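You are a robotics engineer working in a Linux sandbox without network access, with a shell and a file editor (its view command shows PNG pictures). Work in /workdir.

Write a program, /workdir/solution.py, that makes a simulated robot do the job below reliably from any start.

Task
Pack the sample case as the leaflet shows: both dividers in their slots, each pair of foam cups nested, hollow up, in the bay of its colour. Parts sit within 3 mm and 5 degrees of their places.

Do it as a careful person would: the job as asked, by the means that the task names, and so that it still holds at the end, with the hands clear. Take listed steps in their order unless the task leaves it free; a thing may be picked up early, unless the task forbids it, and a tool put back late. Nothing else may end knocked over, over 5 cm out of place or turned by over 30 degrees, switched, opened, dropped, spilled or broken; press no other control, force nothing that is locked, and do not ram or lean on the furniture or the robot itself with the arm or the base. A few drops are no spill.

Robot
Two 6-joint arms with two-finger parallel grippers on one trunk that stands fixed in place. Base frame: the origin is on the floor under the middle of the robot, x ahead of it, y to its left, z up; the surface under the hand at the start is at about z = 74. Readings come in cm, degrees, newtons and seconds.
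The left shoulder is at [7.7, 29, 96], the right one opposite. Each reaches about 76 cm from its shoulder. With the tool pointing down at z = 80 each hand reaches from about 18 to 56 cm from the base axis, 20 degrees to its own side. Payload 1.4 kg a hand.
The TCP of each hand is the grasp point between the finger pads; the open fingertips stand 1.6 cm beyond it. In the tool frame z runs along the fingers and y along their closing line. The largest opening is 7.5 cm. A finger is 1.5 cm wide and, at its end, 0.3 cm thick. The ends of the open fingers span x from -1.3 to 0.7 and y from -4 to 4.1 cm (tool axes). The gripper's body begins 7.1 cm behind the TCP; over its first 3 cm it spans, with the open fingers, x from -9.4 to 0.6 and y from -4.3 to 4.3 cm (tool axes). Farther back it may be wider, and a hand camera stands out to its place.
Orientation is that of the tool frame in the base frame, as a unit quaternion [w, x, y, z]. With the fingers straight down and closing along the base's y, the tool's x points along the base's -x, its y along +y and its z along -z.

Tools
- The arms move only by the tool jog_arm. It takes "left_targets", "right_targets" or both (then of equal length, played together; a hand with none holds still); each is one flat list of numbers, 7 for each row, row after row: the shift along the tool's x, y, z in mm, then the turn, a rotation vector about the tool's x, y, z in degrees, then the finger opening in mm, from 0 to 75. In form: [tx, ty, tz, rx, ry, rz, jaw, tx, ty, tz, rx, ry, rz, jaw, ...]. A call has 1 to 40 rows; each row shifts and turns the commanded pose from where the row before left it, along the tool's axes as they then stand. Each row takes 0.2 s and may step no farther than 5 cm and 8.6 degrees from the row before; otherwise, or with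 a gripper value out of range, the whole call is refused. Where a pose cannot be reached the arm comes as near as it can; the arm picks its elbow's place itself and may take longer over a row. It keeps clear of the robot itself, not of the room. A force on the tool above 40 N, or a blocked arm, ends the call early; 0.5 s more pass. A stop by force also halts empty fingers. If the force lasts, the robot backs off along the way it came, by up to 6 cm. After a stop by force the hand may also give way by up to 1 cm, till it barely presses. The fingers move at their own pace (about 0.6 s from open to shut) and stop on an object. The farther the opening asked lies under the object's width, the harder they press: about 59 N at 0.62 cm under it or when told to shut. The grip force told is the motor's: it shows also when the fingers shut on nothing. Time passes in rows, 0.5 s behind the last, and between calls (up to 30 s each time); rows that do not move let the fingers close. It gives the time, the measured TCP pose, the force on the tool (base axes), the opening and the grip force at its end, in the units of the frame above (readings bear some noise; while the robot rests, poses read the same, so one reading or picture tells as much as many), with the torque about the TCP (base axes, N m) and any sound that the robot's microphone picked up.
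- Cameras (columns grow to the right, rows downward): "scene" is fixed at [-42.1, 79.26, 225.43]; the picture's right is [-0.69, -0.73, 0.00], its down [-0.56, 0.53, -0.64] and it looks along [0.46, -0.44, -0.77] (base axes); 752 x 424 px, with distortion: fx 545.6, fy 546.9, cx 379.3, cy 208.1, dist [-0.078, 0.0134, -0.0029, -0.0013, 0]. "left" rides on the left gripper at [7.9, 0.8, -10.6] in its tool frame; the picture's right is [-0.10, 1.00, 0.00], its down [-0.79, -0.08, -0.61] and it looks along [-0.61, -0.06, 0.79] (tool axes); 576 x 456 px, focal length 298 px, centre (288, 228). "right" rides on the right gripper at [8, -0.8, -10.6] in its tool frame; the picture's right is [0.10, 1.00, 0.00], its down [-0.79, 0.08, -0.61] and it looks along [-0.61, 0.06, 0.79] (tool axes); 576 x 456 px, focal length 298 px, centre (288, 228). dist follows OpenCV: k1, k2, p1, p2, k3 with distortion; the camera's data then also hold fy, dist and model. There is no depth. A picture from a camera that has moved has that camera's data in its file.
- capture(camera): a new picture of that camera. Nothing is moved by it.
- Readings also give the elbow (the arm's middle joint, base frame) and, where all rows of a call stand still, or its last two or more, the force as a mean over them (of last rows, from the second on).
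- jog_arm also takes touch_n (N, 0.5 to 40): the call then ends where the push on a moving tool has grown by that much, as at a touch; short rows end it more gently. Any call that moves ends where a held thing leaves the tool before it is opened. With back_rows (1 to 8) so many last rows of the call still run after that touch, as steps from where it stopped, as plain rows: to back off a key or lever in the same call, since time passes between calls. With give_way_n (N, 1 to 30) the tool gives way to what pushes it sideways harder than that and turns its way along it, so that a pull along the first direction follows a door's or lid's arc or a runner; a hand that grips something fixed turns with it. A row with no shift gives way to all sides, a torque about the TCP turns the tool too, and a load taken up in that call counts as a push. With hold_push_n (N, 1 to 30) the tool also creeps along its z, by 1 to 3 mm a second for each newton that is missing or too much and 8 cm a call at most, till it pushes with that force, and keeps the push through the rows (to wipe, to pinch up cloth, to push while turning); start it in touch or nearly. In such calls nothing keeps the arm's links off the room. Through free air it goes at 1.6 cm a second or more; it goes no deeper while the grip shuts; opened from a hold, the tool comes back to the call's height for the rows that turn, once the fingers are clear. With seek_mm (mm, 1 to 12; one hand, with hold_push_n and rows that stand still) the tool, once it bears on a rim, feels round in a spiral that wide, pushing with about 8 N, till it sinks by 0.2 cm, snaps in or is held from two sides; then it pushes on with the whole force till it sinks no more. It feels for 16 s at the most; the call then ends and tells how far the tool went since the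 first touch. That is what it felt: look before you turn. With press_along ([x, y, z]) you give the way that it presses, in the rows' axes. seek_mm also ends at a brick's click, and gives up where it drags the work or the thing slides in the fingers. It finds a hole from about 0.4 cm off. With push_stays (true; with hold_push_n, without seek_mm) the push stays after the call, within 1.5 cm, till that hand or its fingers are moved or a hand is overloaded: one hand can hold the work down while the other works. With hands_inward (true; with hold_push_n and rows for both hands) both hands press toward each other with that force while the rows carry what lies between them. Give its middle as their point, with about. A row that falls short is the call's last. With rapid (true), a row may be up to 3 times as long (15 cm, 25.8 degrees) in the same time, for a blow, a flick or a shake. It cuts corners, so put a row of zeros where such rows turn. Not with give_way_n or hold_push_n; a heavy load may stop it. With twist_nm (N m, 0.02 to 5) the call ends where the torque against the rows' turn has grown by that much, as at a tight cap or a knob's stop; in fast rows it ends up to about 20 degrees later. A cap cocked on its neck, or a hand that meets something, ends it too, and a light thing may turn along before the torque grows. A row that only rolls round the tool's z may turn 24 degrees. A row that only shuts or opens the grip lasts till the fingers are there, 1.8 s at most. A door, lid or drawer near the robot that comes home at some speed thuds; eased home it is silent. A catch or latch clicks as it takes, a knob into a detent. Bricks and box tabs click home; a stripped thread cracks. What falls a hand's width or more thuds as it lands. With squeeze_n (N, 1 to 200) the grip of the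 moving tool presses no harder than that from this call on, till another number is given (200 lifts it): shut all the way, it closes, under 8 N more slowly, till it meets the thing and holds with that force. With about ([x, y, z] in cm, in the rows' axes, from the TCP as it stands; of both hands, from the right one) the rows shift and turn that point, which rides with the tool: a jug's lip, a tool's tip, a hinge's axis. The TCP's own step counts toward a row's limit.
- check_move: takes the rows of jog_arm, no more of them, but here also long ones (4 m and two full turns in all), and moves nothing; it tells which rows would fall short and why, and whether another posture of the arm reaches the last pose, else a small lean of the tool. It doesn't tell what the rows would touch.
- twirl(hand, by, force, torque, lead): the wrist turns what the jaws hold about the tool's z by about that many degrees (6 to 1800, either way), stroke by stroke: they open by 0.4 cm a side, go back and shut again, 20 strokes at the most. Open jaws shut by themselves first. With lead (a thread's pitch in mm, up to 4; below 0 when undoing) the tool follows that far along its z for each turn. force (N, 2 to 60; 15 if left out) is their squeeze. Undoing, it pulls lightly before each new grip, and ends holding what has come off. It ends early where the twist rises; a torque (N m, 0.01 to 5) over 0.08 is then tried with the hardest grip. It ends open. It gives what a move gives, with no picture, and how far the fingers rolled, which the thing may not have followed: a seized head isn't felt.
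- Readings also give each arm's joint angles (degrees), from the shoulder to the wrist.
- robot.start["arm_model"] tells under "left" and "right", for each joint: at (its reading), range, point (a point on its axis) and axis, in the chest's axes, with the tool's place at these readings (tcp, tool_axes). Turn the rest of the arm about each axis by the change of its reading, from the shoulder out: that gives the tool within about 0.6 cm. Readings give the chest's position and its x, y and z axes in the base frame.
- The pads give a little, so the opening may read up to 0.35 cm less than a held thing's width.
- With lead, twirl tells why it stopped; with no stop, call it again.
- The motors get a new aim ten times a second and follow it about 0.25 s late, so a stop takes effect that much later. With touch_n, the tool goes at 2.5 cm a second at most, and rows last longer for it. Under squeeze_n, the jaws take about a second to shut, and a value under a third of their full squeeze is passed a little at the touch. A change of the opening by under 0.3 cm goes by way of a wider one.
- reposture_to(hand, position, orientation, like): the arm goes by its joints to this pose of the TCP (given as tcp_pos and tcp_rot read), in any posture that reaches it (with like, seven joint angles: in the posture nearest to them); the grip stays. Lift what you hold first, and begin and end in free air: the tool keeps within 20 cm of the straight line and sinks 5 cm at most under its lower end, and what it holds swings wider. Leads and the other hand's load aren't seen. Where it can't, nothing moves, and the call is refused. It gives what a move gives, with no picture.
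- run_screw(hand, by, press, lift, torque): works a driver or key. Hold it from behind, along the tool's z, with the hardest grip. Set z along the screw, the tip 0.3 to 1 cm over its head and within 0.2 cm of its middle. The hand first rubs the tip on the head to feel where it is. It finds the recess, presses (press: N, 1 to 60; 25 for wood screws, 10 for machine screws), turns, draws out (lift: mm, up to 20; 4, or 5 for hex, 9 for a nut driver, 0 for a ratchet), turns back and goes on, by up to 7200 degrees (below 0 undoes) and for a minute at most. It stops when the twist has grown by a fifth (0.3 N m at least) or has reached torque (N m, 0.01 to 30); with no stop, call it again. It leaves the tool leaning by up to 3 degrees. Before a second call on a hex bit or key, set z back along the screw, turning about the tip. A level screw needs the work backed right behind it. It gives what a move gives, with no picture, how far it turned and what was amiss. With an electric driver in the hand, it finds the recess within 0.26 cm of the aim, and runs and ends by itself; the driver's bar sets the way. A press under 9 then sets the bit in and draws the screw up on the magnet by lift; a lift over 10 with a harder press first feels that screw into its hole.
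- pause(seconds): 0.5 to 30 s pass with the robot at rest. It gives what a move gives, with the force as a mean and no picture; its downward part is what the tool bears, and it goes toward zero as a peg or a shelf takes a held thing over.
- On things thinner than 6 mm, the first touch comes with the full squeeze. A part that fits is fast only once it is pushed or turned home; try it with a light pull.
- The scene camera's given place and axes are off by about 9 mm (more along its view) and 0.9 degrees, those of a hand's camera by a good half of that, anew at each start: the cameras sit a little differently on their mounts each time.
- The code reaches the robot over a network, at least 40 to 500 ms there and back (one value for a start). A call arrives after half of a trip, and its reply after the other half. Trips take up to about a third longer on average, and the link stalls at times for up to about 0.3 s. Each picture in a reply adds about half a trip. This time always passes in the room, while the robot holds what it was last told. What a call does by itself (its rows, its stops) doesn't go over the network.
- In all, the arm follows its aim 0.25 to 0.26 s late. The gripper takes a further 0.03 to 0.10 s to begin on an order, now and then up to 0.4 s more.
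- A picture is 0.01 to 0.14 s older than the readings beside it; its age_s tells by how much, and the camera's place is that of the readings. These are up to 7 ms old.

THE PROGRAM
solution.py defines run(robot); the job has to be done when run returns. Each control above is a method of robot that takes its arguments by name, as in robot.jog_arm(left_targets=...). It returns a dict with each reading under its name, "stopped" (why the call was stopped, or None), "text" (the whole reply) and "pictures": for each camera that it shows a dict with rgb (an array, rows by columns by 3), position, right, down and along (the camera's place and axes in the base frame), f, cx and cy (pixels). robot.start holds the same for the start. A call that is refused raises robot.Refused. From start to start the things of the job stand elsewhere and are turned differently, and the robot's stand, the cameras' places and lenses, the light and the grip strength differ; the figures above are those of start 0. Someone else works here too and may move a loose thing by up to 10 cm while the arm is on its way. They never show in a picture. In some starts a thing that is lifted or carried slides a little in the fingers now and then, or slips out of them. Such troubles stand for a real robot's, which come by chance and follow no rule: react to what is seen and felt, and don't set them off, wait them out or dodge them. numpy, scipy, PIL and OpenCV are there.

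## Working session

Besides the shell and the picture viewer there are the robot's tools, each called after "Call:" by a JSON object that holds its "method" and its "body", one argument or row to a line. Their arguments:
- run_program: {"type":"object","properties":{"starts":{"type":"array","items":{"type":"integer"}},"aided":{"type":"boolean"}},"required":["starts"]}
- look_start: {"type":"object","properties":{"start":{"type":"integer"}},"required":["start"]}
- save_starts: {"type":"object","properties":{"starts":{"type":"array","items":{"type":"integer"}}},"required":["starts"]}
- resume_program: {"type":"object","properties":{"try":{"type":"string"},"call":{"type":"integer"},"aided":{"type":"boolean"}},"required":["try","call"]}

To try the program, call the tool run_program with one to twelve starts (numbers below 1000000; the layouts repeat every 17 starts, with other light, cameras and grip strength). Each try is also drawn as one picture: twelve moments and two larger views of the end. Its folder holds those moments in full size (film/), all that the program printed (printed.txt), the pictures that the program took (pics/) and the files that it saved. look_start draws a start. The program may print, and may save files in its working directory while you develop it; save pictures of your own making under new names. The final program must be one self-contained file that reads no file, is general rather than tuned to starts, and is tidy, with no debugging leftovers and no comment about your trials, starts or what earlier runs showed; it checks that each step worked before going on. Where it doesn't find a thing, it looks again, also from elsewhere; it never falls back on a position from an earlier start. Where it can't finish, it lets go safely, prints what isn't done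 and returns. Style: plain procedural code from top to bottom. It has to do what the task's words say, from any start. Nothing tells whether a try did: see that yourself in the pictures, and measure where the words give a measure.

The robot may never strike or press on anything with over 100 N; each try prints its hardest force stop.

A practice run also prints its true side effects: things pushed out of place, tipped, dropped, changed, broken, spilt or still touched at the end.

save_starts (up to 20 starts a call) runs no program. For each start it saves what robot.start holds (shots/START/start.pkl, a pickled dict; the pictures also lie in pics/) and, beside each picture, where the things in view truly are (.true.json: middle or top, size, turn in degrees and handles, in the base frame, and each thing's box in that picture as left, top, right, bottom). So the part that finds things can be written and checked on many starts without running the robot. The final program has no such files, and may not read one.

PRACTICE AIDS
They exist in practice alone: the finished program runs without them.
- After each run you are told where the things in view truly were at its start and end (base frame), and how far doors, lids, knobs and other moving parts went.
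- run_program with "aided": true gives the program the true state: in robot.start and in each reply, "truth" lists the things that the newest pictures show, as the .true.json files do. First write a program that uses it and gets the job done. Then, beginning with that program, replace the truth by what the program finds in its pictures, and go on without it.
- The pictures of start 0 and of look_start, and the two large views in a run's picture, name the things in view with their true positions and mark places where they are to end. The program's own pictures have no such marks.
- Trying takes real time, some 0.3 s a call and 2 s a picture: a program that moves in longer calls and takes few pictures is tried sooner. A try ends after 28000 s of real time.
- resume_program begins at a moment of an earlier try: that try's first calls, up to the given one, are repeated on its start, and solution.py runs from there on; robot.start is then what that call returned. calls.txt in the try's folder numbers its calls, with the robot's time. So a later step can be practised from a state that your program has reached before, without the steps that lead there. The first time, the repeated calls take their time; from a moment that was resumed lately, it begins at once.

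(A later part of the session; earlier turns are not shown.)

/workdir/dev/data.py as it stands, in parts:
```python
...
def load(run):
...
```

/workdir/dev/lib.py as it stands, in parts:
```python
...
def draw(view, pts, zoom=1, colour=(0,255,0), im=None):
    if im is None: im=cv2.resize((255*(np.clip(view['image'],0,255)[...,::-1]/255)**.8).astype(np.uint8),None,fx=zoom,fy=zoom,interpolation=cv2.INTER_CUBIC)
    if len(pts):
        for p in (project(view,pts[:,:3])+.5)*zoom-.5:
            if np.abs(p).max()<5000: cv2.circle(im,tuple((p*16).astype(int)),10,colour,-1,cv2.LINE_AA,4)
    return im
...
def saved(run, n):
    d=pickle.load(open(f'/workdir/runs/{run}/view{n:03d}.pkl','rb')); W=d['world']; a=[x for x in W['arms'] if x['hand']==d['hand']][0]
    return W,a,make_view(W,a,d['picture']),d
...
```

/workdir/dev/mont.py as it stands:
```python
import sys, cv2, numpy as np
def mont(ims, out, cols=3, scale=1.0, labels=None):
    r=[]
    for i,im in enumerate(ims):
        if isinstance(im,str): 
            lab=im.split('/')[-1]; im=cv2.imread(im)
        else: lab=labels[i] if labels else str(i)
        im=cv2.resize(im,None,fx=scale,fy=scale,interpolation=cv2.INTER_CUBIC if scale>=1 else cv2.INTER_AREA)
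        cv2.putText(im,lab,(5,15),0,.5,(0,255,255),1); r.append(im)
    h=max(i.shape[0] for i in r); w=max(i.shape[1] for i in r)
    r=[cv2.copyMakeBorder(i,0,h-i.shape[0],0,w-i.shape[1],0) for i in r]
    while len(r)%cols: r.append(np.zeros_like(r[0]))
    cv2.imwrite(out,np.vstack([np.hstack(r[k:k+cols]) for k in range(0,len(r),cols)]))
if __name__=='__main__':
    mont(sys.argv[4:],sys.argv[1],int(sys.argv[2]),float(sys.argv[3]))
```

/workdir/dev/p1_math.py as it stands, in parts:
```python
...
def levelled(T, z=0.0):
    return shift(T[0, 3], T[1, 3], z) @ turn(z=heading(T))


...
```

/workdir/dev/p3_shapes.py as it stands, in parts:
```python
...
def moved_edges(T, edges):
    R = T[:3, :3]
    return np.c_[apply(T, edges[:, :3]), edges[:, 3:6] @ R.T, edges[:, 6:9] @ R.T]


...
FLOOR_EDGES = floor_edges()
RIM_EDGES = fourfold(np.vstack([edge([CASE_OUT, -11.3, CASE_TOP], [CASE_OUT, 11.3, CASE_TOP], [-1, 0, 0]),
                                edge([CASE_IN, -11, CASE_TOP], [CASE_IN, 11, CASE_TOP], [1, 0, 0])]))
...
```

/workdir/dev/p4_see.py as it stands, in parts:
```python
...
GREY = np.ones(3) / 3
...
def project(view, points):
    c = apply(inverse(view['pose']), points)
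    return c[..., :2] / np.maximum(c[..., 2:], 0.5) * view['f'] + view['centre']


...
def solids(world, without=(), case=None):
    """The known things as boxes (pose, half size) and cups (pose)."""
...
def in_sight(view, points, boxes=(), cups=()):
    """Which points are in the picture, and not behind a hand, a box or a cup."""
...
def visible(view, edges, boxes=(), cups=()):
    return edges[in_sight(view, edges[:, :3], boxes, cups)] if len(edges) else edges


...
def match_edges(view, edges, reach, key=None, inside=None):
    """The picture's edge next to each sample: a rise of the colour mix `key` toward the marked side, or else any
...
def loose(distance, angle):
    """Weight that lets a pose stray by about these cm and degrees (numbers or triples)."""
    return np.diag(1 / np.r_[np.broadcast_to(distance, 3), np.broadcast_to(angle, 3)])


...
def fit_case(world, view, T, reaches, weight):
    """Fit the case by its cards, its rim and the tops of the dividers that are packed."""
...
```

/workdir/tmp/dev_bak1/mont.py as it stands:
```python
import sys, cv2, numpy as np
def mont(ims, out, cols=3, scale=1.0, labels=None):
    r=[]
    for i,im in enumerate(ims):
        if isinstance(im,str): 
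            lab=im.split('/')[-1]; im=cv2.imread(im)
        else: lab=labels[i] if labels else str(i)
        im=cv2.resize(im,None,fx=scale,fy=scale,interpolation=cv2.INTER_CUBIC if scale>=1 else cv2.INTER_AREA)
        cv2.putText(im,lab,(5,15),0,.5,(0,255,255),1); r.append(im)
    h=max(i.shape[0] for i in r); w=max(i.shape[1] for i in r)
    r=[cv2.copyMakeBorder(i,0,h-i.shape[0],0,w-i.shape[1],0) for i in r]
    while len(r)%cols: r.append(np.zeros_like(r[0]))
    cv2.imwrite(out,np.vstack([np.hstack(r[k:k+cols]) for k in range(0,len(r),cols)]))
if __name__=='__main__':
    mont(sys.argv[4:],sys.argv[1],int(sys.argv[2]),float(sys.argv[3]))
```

View /workdir/tmp/m.png

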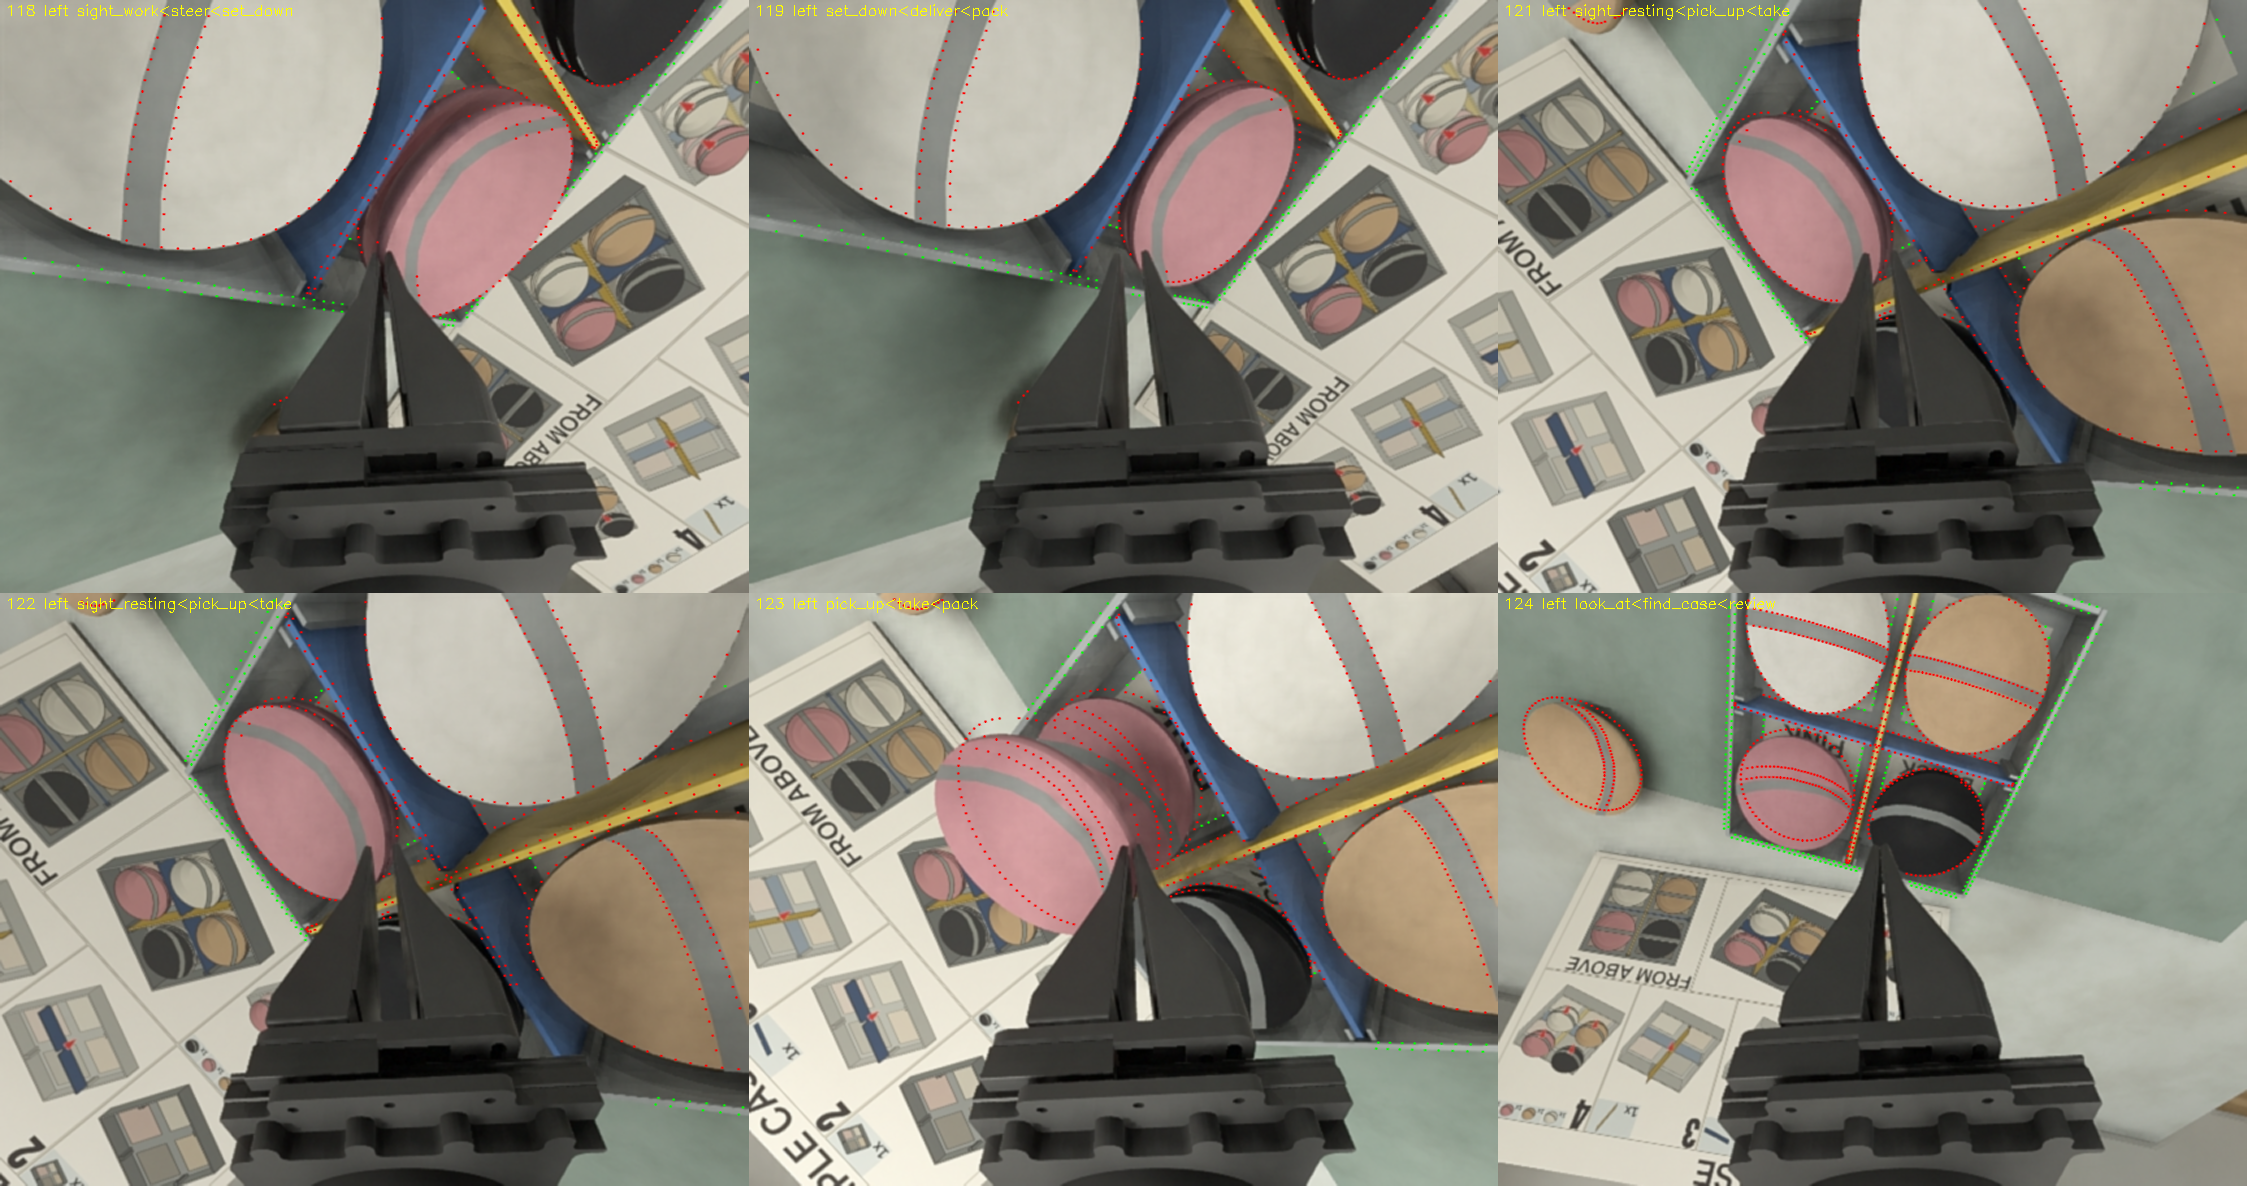

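```bash
cd /workdir/dev; python3 - <<'E'
from lib import *
import os
for run in ('015_start0','015_start5','015_start2','011_start4'):
    fs=sorted(glob.glob(f'/workdir/runs/{run}/view*.pkl'))
    t=np.array([os.path.getmtime(f) for f in fs]); print(run,len(fs),np.round(np.diff(t)[:130]).astype(int).tolist())
    e=[];h=[]
    for f in fs:
        d=pickle.load(open(f,'rb')); a=[x for x in d['world']['arms'] if x['hand']==d['hand']][0]
        if a['jaw']==0: (e if a['thing'] is None else h).append(a['width'])
    print(' empty',np.round(e,2).tolist()[:70]); print(' held',np.round(sorted(h),2).tolist()[::4])
E
grep -v "noticed\|calib" ../runs/015_start5/log.txt | sed -n '50,100p' | cut -c1-150; sed -n '95,112p' ../runs/015_start5/calls.txt
```

```text
015_start0 33 [8, 5, 7, 7, 3, 11, 14, 5, 7, 4, 8, 6, 8, 14, 21, 8, 7, 10, 18, 2, 13, 7, 4, 11, 11, 2, 3, 3, 3, 3, 3, 3]
 empty [0.0, 0.0, 0.0, 0.0, 0.0, 0.0, 0.02, 0.02, 0.02, 0.02, 0.02, 0.02, 0.02, 0.0, 0.02, 0.0, 0.0, 0.0, 0.02, 0.01, 0.01, 0.01, 0.01, 0.01, 0.01, 0.01, 0.01, 0.01, 0.01, 0.01]
 held [0.25]
015_start5 145 [8, 4, 4, 5, 3, 11, 15, 4, 5, 6, 5, 3, 8, 6, 16, 8, 13, 10, 8, 8, 18, 3, 15, 8, 5, 10, 22, 14, 18, 26, 25, 29, 20, 21, 20, 20, 12, 13, 18, 4, 9, 16, 12, 16, 15, 22, 19, 16, 15, 17, 14, 8, 9, 16, 3, 7, 17, 11, 20, 18, 25, 32, 21, 23, 21, 23, 13, 12, 20, 5, 12, 22, 14, 21, 24, 29, 28, 19, 24, 22, 21, 12, 10, 19, 5, 11, 20, 12, 22, 23, 27, 29, 19, 22, 21, 16, 9, 10, 17, 4, 9, 15, 9, 18, 18, 19, 21, 14, 17, 23, 19, 10, 10, 18, 5, 11, 16, 15, 23, 22, 29, 27, 14, 20, 19, 17, 9, 8, 15, 4]
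 empty [0.01, 0.01, 0.01, 0.01, 0.01, 0.01, 0.0, 0.0, 0.0, 0.0, 0.0, 0.0, 0.0, 0.01, 0.01, 0.01, 0.01, 0.01, 0.0, 0.0, 0.0, 0.24, 0.24, 0.24, 0.24, 0.24, 0.0, 0.24, 0.0, 0.24, 0.0, 0.24, 0.0, 0.24, 0.24, 0.24, 0.24, 0.24, 0.24, 0.24, 0.24, 0.0, 0.24, 0.0, 0.24, 0.0, 0.24, 0.0, 0.24, 0.24, 0.24, 0.24, 0.24, 0.24, 0.24, 0.24, 0.0, 0.24, 0.0, 0.24, 0.0, 0.24, 0.0, 0.24, 0.24, 0.24, 0.24, 0.24, 0.24, 0.24]
 held [0.24]
015_start2 266 [7, 3, 6, 6, 8, 11, 14, 6, 6, 7, 7, 5, 9, 5, 13, 7, 13, 9, 7, 22, 3, 18, 5, 10, 1, 9, 1, 8, 1, 6, 1, 4, 2, 8, 2, 8, 10, 8, 4, 22, 8, 11, 2, 13, 2, 3, 1, 5, 2, 9, 2, 8, 12, 15, 4, 12, 7, 3, 12, 11, 21, 8, 3, 11, 7, 3, 10, 12, 13, 15, 4, 15, 5, 3, 4, 9, 9, 4, 16, 8, 3, 11, 19, 8, 3, 15, 6, 3, 5, 9, 8, 8, 5, 20, 5, 3, 4, 18, 7, 7, 40, 4, 3, 7, 11, 7, 3, 16, 7, 4, 9, 19, 8, 4, 20, 11, 4, 12, 17, 4, 9, 3, 26, 8, 9, 3, 4, 4, 8, 4]
 empty [0.02, 0.02, 0.02, 0.02, 0.02, 0.02, 0.03, 0.03, 0.03, 0.03, 0.03, 0.03, 0.03, 0.02, 0.02, 0.02, 0.02, 0.02, 0.03, 0.03, 0.03, 0.03, 0.03, 0.03, 0.03, 0.03, 0.0, 0.03, 0.03, 0.03, 0.03, 0.03, 0.02, 0.0, 0.1, 0.01, 0.08, 0.08, 0.08, 0.08, 0.08, 0.08, 0.08, 0.08, 0.08, 0.08, 0.08, 0.01, 0.08, 0.01, 0.08, 0.08, 0.01, 0.01, 0.08, 0.08, 0.08, 0.08, 0.01, 0.08, 0.01, 0.08, 0.08, 0.01, 0.08, 0.08, 0.08, 0.08, 0.0, 0.0]
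 held [0.18, 0.19, 0.2, 0.2, 0.2, 0.2, 0.2, 0.2, 0.2, 0.2, 0.21, 0.21, 0.22, 0.22, 0.22, 0.22, 0.22, 0.22, 0.22, 0.22, 0.23, 0.23, 0.23, 0.24, 0.24, 0.24, 0.24, 0.25, 0.26, 0.26]
011_start4 121 [7, 3, 4, 5, 2, 6, 7, 3, 4, 2, 3, 3, 6, 4, 5, 4, 3, 9, 4, 10, 2, 6, 3, 5, 1, 6, 1, 7, 1, 6, 1, 5, 1, 4, 1, 3, 1, 6, 1, 5, 7, 1, 9, 4, 5, 1, 6, 1, 5, 1, 4, 1, 3, 1, 2, 1, 3, 1, 4, 8, 4, 7, 4, 2, 6, 5, 11, 4, 2, 6, 7, 2, 3, 2, 11, 5, 2, 6, 4, 2, 4, 10, 3, 2, 7, 4, 2, 7, 12, 3, 3, 11, 3, 3, 7, 9, 6, 4, 9, 4, 2, 7, 5, 8, 3, 3, 8, 4, 3, 7, 10, 4, 2, 8, 4, 2, 4, 4, 3, 10]
 empty [0.0, 0.0, 0.0, 0.0, 0.0, 0.0, 0.01, 0.01, 0.01, 0.01, 0.01, 0.01, 0.01, 0.0, 0.0, 0.0, 0.0, 0.0, 0.01, 0.01, 0.01, 0.01, 0.01, 0.01, 0.01, 0.01, 0.01, 0.01, 0.01, 0.01, 0.01, 0.01, 0.01, 0.01, 0.01]
 held [0.23, 0.23, 0.25, 0.25, 0.27, 0.27, 0.29, 0.32, 0.43, 0.43, 0.43, 0.47, 0.5, 0.5]
[view 40] left look_at<survey<take
[view 41] left look_at<survey<take
[view 42] left look_at<survey<take
[view 43] left look_at<survey<take
[view 44] right look_at<survey<take
[view 45] left look_at<survey<take
[view 46] right look_at<survey<take
[view 47] left look_at<survey<take
[view 48] right look_at<survey<take
[view 49] left look_at<survey<take
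[view 50] right look_at<survey<take
[view 51] left look_at<survey<take
[view 52] left look_at<survey<take
[view 53] left look_at<survey<take
TROUBLE the left arm did not get where it was sent (it fell short)
[view 54] left look_at<find_case<review
   case [-0.1  -0.1   0.04  0.    0.01 -0.18] 518 0.92
[view 55] left look_at<survey<take
[view 56] left look_at<survey<take
[view 57] left look_at<survey<take
[view 58] left look_at<survey<take
[view 59] right look_at<survey<take
[view 60] left look_at<survey<take
[view 61] right look_at<survey<take
[view 62] left look_at<survey<take
[view 63] right look_at<survey<take
[view 64] left look_at<survey<take
[view 65] right look_at<survey<take
[view 66] left look_at<survey<take
[view 67] left look_at<survey<take
[view 68] left look_at<survey<take
TROUBLE the left arm did not get where it was sent (it fell short)
[view 69] left look_at<find_case<review
   case [ 0.08  0.11 -0.03  0.01  0.02  0.19] 524 0.92
[view 70] left look_at<survey<take
[view 71] left look_at<survey<take
[view 72] left look_at<survey<take
[view 73] left look_at<survey<take
[view 74] right look_at<survey<take
[view 75] left look_at<survey<take
[view 76] right look_at<survey<take
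[view 77] left look_at<survey<take
[view 78] right look_at<survey<take
[view 79] left look_at<survey<take
[view 80] right look_at<survey<take
[view 81] left look_at<survey<take
[view 82] left look_at<survey<take
[view 83] left look_at<survey<take
TROUBLE the left arm did not get where it was sent (it fell short)
[view 84] left look_at<find_case<review
   case [ 0.01  0.02 -0.01  0.   -0.    0.04] 517 0.92
95 282.3 s jog_arm
96 282.4 s capture
97 288.3 s jog_arm
98 288.4 s capture
99 294.4 s jog_arm
100 297.3 s jog_arm
101 297.3 s capture
102 299.3 s jog_arm
103 299.4 s capture
104 303.6 s jog_arm
105 303.7 s capture
106 314.0 s jog_arm
107 314.0 s capture
108 320.8 s jog_arm
109 320.9 s capture
110 329.7 s jog_arm
111 332.6 s jog_arm
112 332.6 s capture
```

View /workdir/runs/015_start5/film.png

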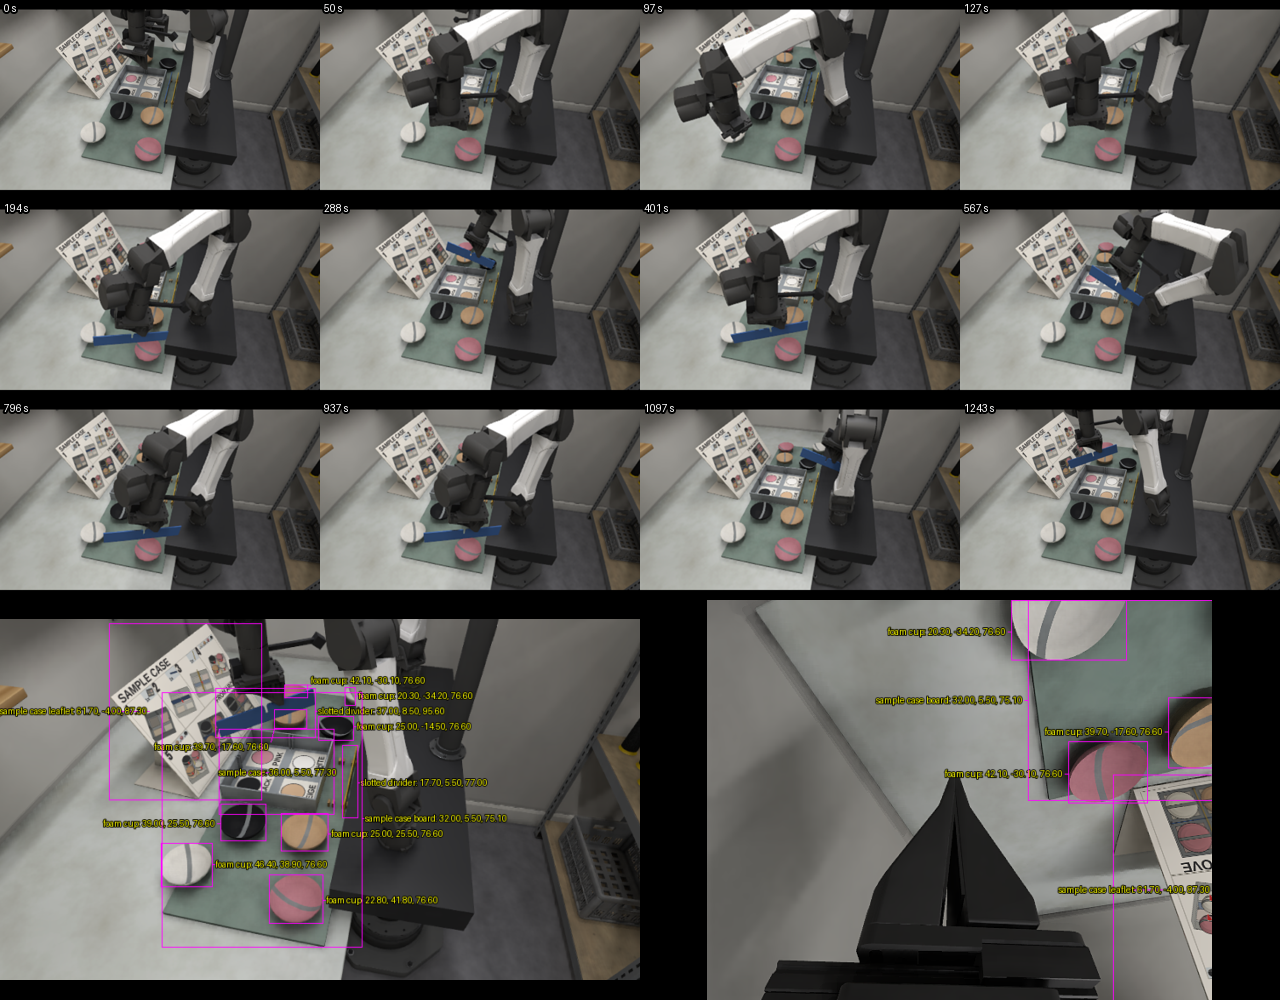

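```bash
cd /workdir/dev; cat > t30.py <<'E'
from lib import *
cv2.setNumThreads(1)
ims=[];labs=[]
for run,ns in (('015_start2',(60,75,87,89,90,206,222)),('011_start4',(100,110))):
  for n in ns:
    W,a,v,d=saved(run,n)
    for t in W['things']: t.setdefault('packed',False); t.setdefault('layer',0)
    fit=fit_case(W,v,levelled(W['case']['pose']),(7,5,3,2,2),loose([0.3,0.3,0.15],[0.3,0.3,0.7]))
    T=fit['pose']; e=visible(v,moved_edges(T,np.vstack([FLOOR_EDGES,RIM_EDGES])),*solids(W,case=T))
    miss,_,good=match_edges(v,e,2,GREY); ok=good&(np.abs(miss)<.6)
    im=draw(v,e[ok],1.3); draw(v,e[~good],1.3,(0,0,255),im); draw(v,e[good&~ok],1.3,(255,0,255),im)
    ims.append(im); labs.append('%d %d %.2f'%(n,fit['count'],fit['share']))
mont(ims,'../tmp/m.png',3,1,labs)
E
python3 t30.py
```

```text
(no output)
```

View /workdir/tmp/m.png

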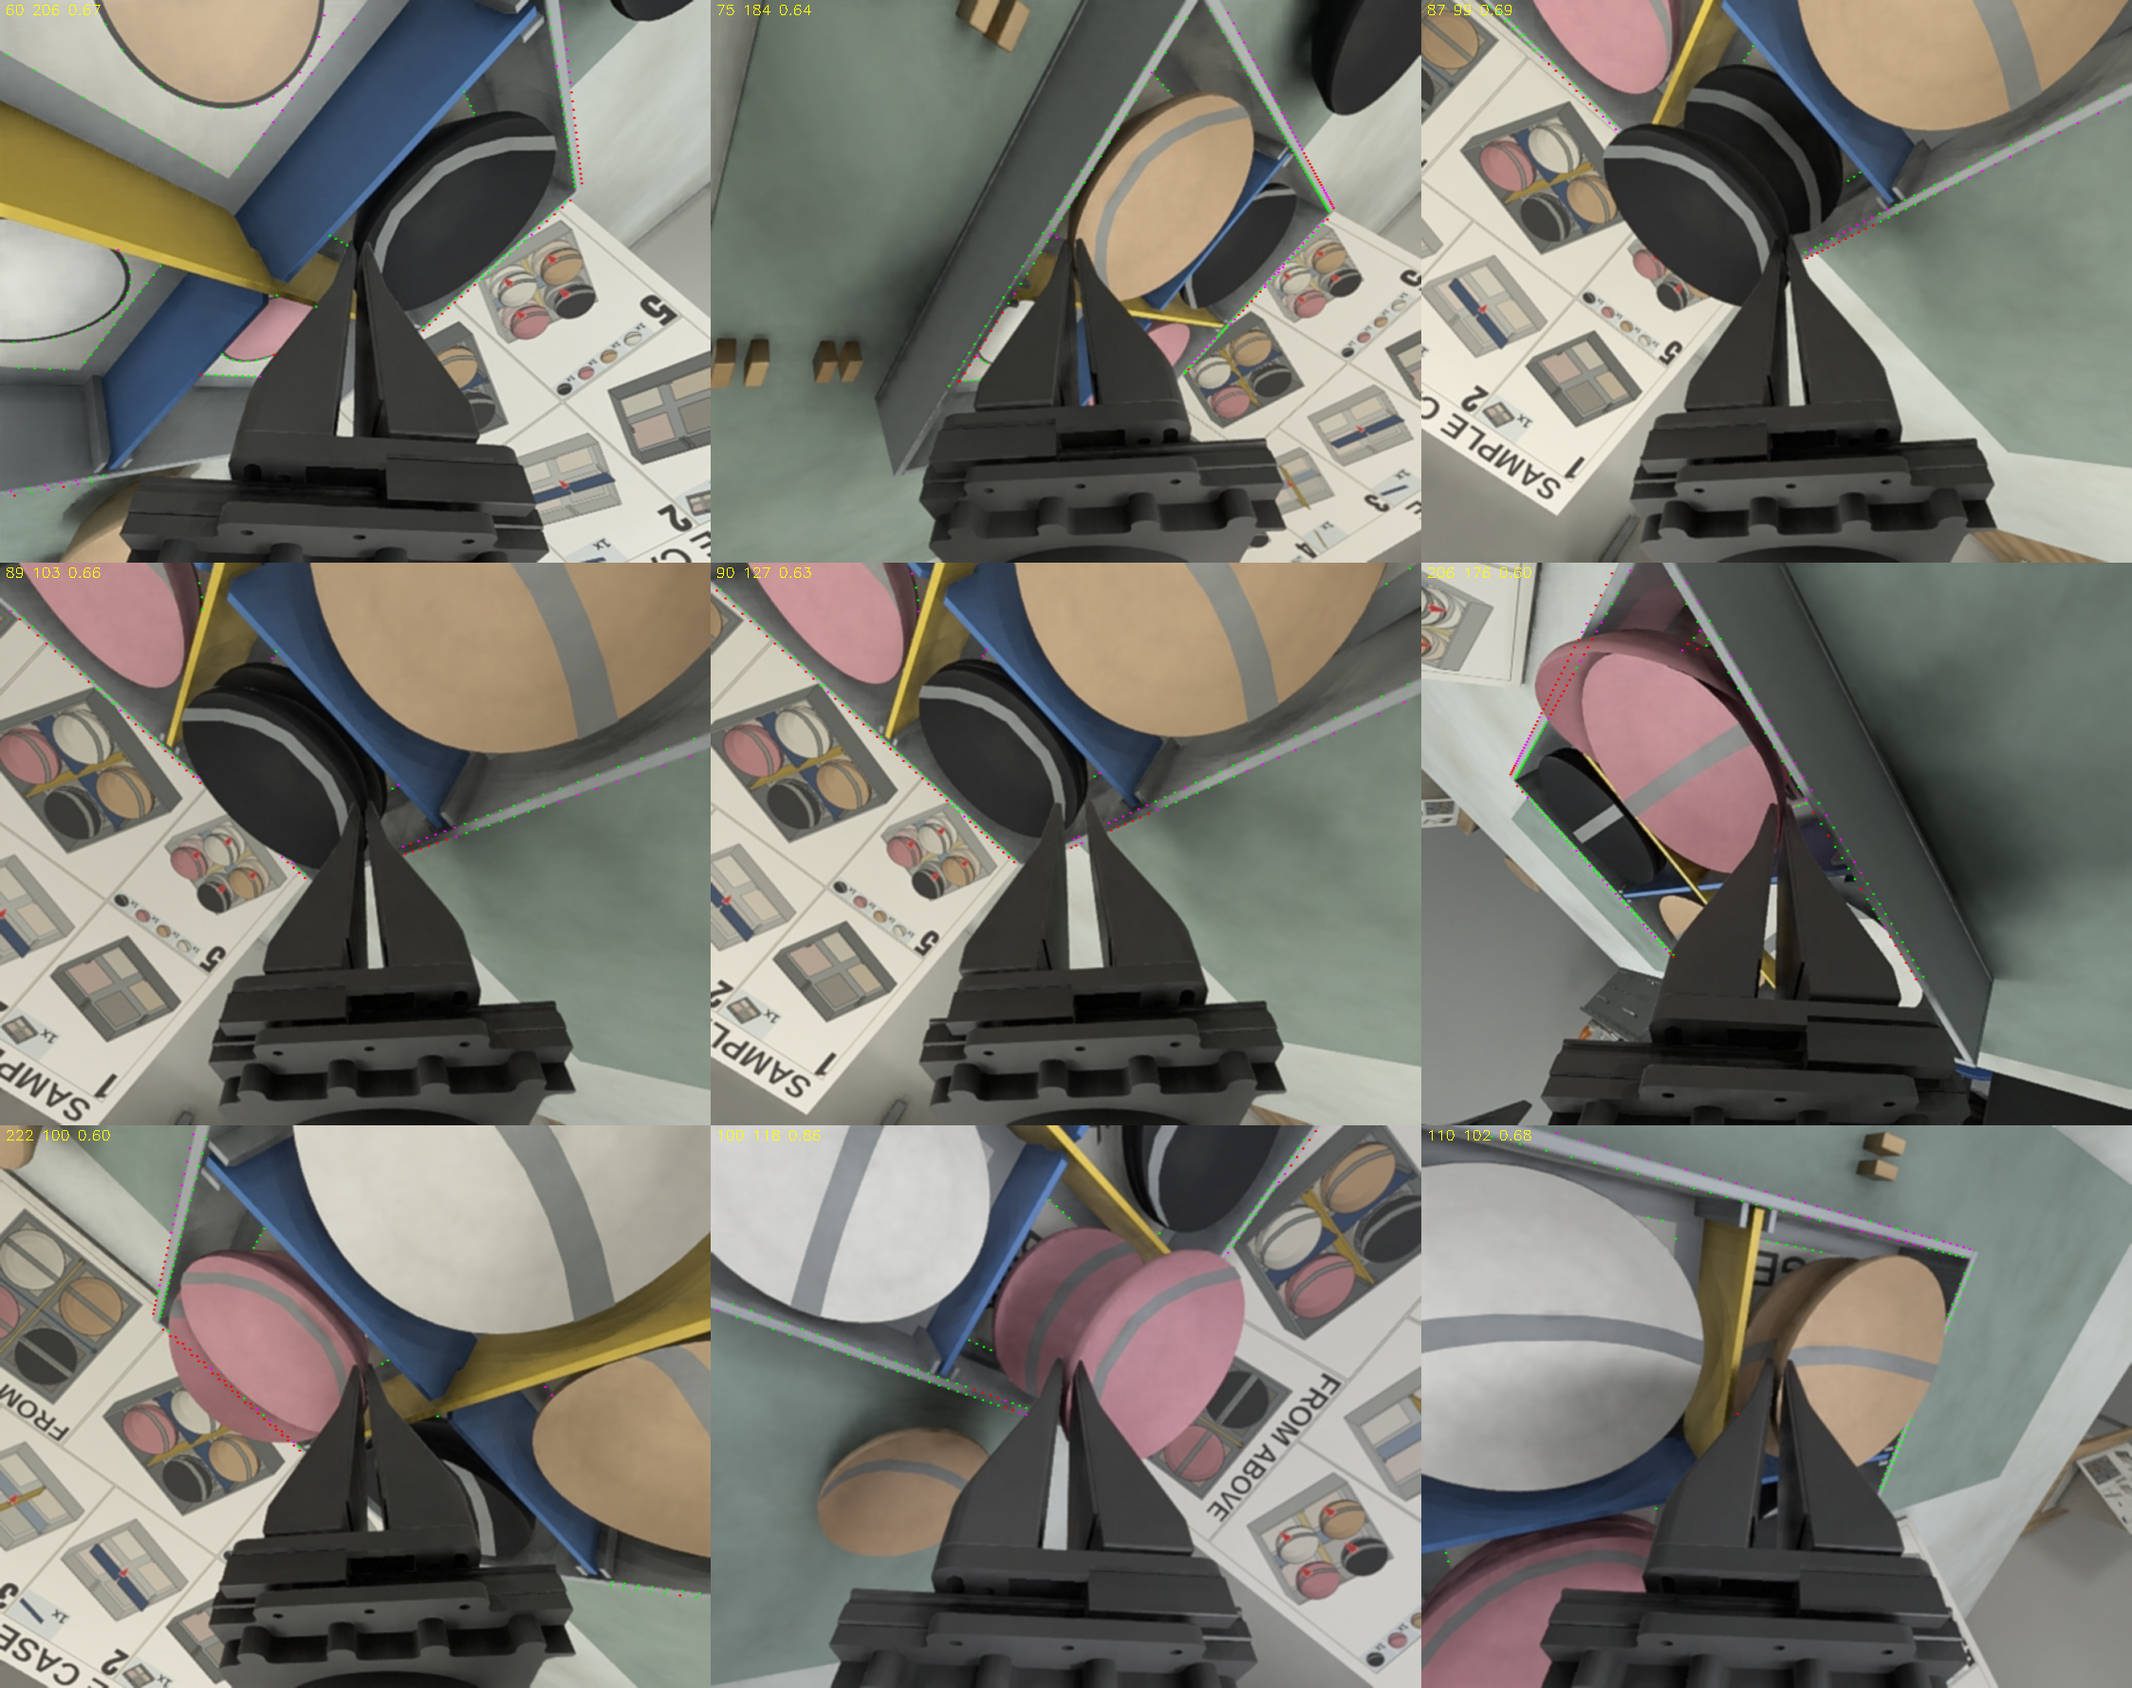

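```bash
cd /workdir/dev; cat > t31.py <<'E'
from lib import *
cv2.setNumThreads(1)
cls=np.r_[np.tile(np.r_[np.zeros(64),np.ones(32)],4), np.tile(np.r_[np.full(45,2),np.full(44,3)],4)]
E=np.vstack([FLOOR_EDGES,RIM_EDGES]); assert len(E)==len(cls),(len(E),len(cls))
rows=[]
for run,ns in (('015_start2',range(14,120)),('011_start4',range(14,120))):
  for n in ns:
    W,a,v,d=saved(run,n)
    if not d['who'].startswith(('sight_work','set_down','look_at<insp','look_at<find')): continue
    for t in W['things']: t.setdefault('packed',False); t.setdefault('layer',0)
    fit=fit_case(W,v,levelled(W['case']['pose']),(7,5,3,2,2),loose([0.3,0.3,0.15],[0.3,0.3,0.7]))
    T=fit['pose']; e=moved_edges(T,E); s=in_sight(v,e[:,:3],*solids(W,case=T)); e=e[s]; c=cls[s]
    miss,nrm,good=match_edges(v,e,2,GREY)
    scale=((project(v,e[:,:3]+.01*e[:,6:9])-project(v,e[:,:3]))*nrm).sum(1)*100
    rows.append(np.c_[c,scale,miss,np.full(len(c),run=='015_start2')][good])
R=np.vstack(rows)
for r in (0,1):
 for k,name in enumerate(('card','disc','out','in')):
    print(r,name,[ '%d-%d: %.2fpx %.3fcm n%d'%(lo,hi,np.median(x[:,2]),np.median(x[:,2]/x[:,1]),len(x)) for lo,hi in ((3,8),(8,12),(12,18),(18,26),(26,60)) for x in [R[(R[:,3]==r)&(R[:,0]==k)&(R[:,1]>lo)&(R[:,1]<=hi)]] if len(x)])
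E
python3 t31.py
```

```text
0 card ['3-8: 0.02px 0.003cm n1559', '8-12: 0.04px 0.004cm n2474', '12-18: 0.09px 0.006cm n1928', '18-26: 0.17px 0.008cm n433', '26-60: 0.23px 0.008cm n26']
0 disc ['3-8: 0.08px 0.012cm n729', '8-12: 0.00px 0.000cm n1353', '12-18: -0.13px -0.009cm n1282', '18-26: -0.07px -0.003cm n356', '26-60: 0.03px 0.001cm n49']
0 out ['3-8: -0.11px -0.017cm n979', '8-12: 0.28px 0.028cm n1031', '12-18: 0.30px 0.020cm n1121', '18-26: 0.36px 0.017cm n955', '26-60: 0.85px 0.028cm n372']
0 in ['3-8: -0.13px -0.020cm n1393', '8-12: 0.06px 0.005cm n1398', '12-18: 0.20px 0.014cm n1202', '18-26: 0.45px 0.021cm n1038', '26-60: 0.52px 0.018cm n433']
1 card ['3-8: 0.04px 0.006cm n1195', '8-12: 0.05px 0.005cm n1859', '12-18: 0.06px 0.004cm n1754', '18-26: 0.05px 0.003cm n689', '26-60: 0.11px 0.004cm n49']
1 disc ['3-8: 0.07px 0.010cm n536', '8-12: -0.01px -0.001cm n1161', '12-18: -0.14px -0.010cm n1206', '18-26: -0.08px -0.004cm n294', '26-60: 0.10px 0.004cm n14']
1 out ['3-8: -0.11px -0.021cm n803', '8-12: 0.28px 0.028cm n644', '12-18: 0.31px 0.020cm n1310', '18-26: 0.58px 0.029cm n700', '26-60: 0.63px 0.020cm n325']
1 in ['3-8: -0.12px -0.021cm n1214', '8-12: 0.03px 0.003cm n874', '12-18: 0.15px 0.010cm n1683', '18-26: 0.25px 0.012cm n848', '26-60: 0.50px 0.016cm n406']
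```

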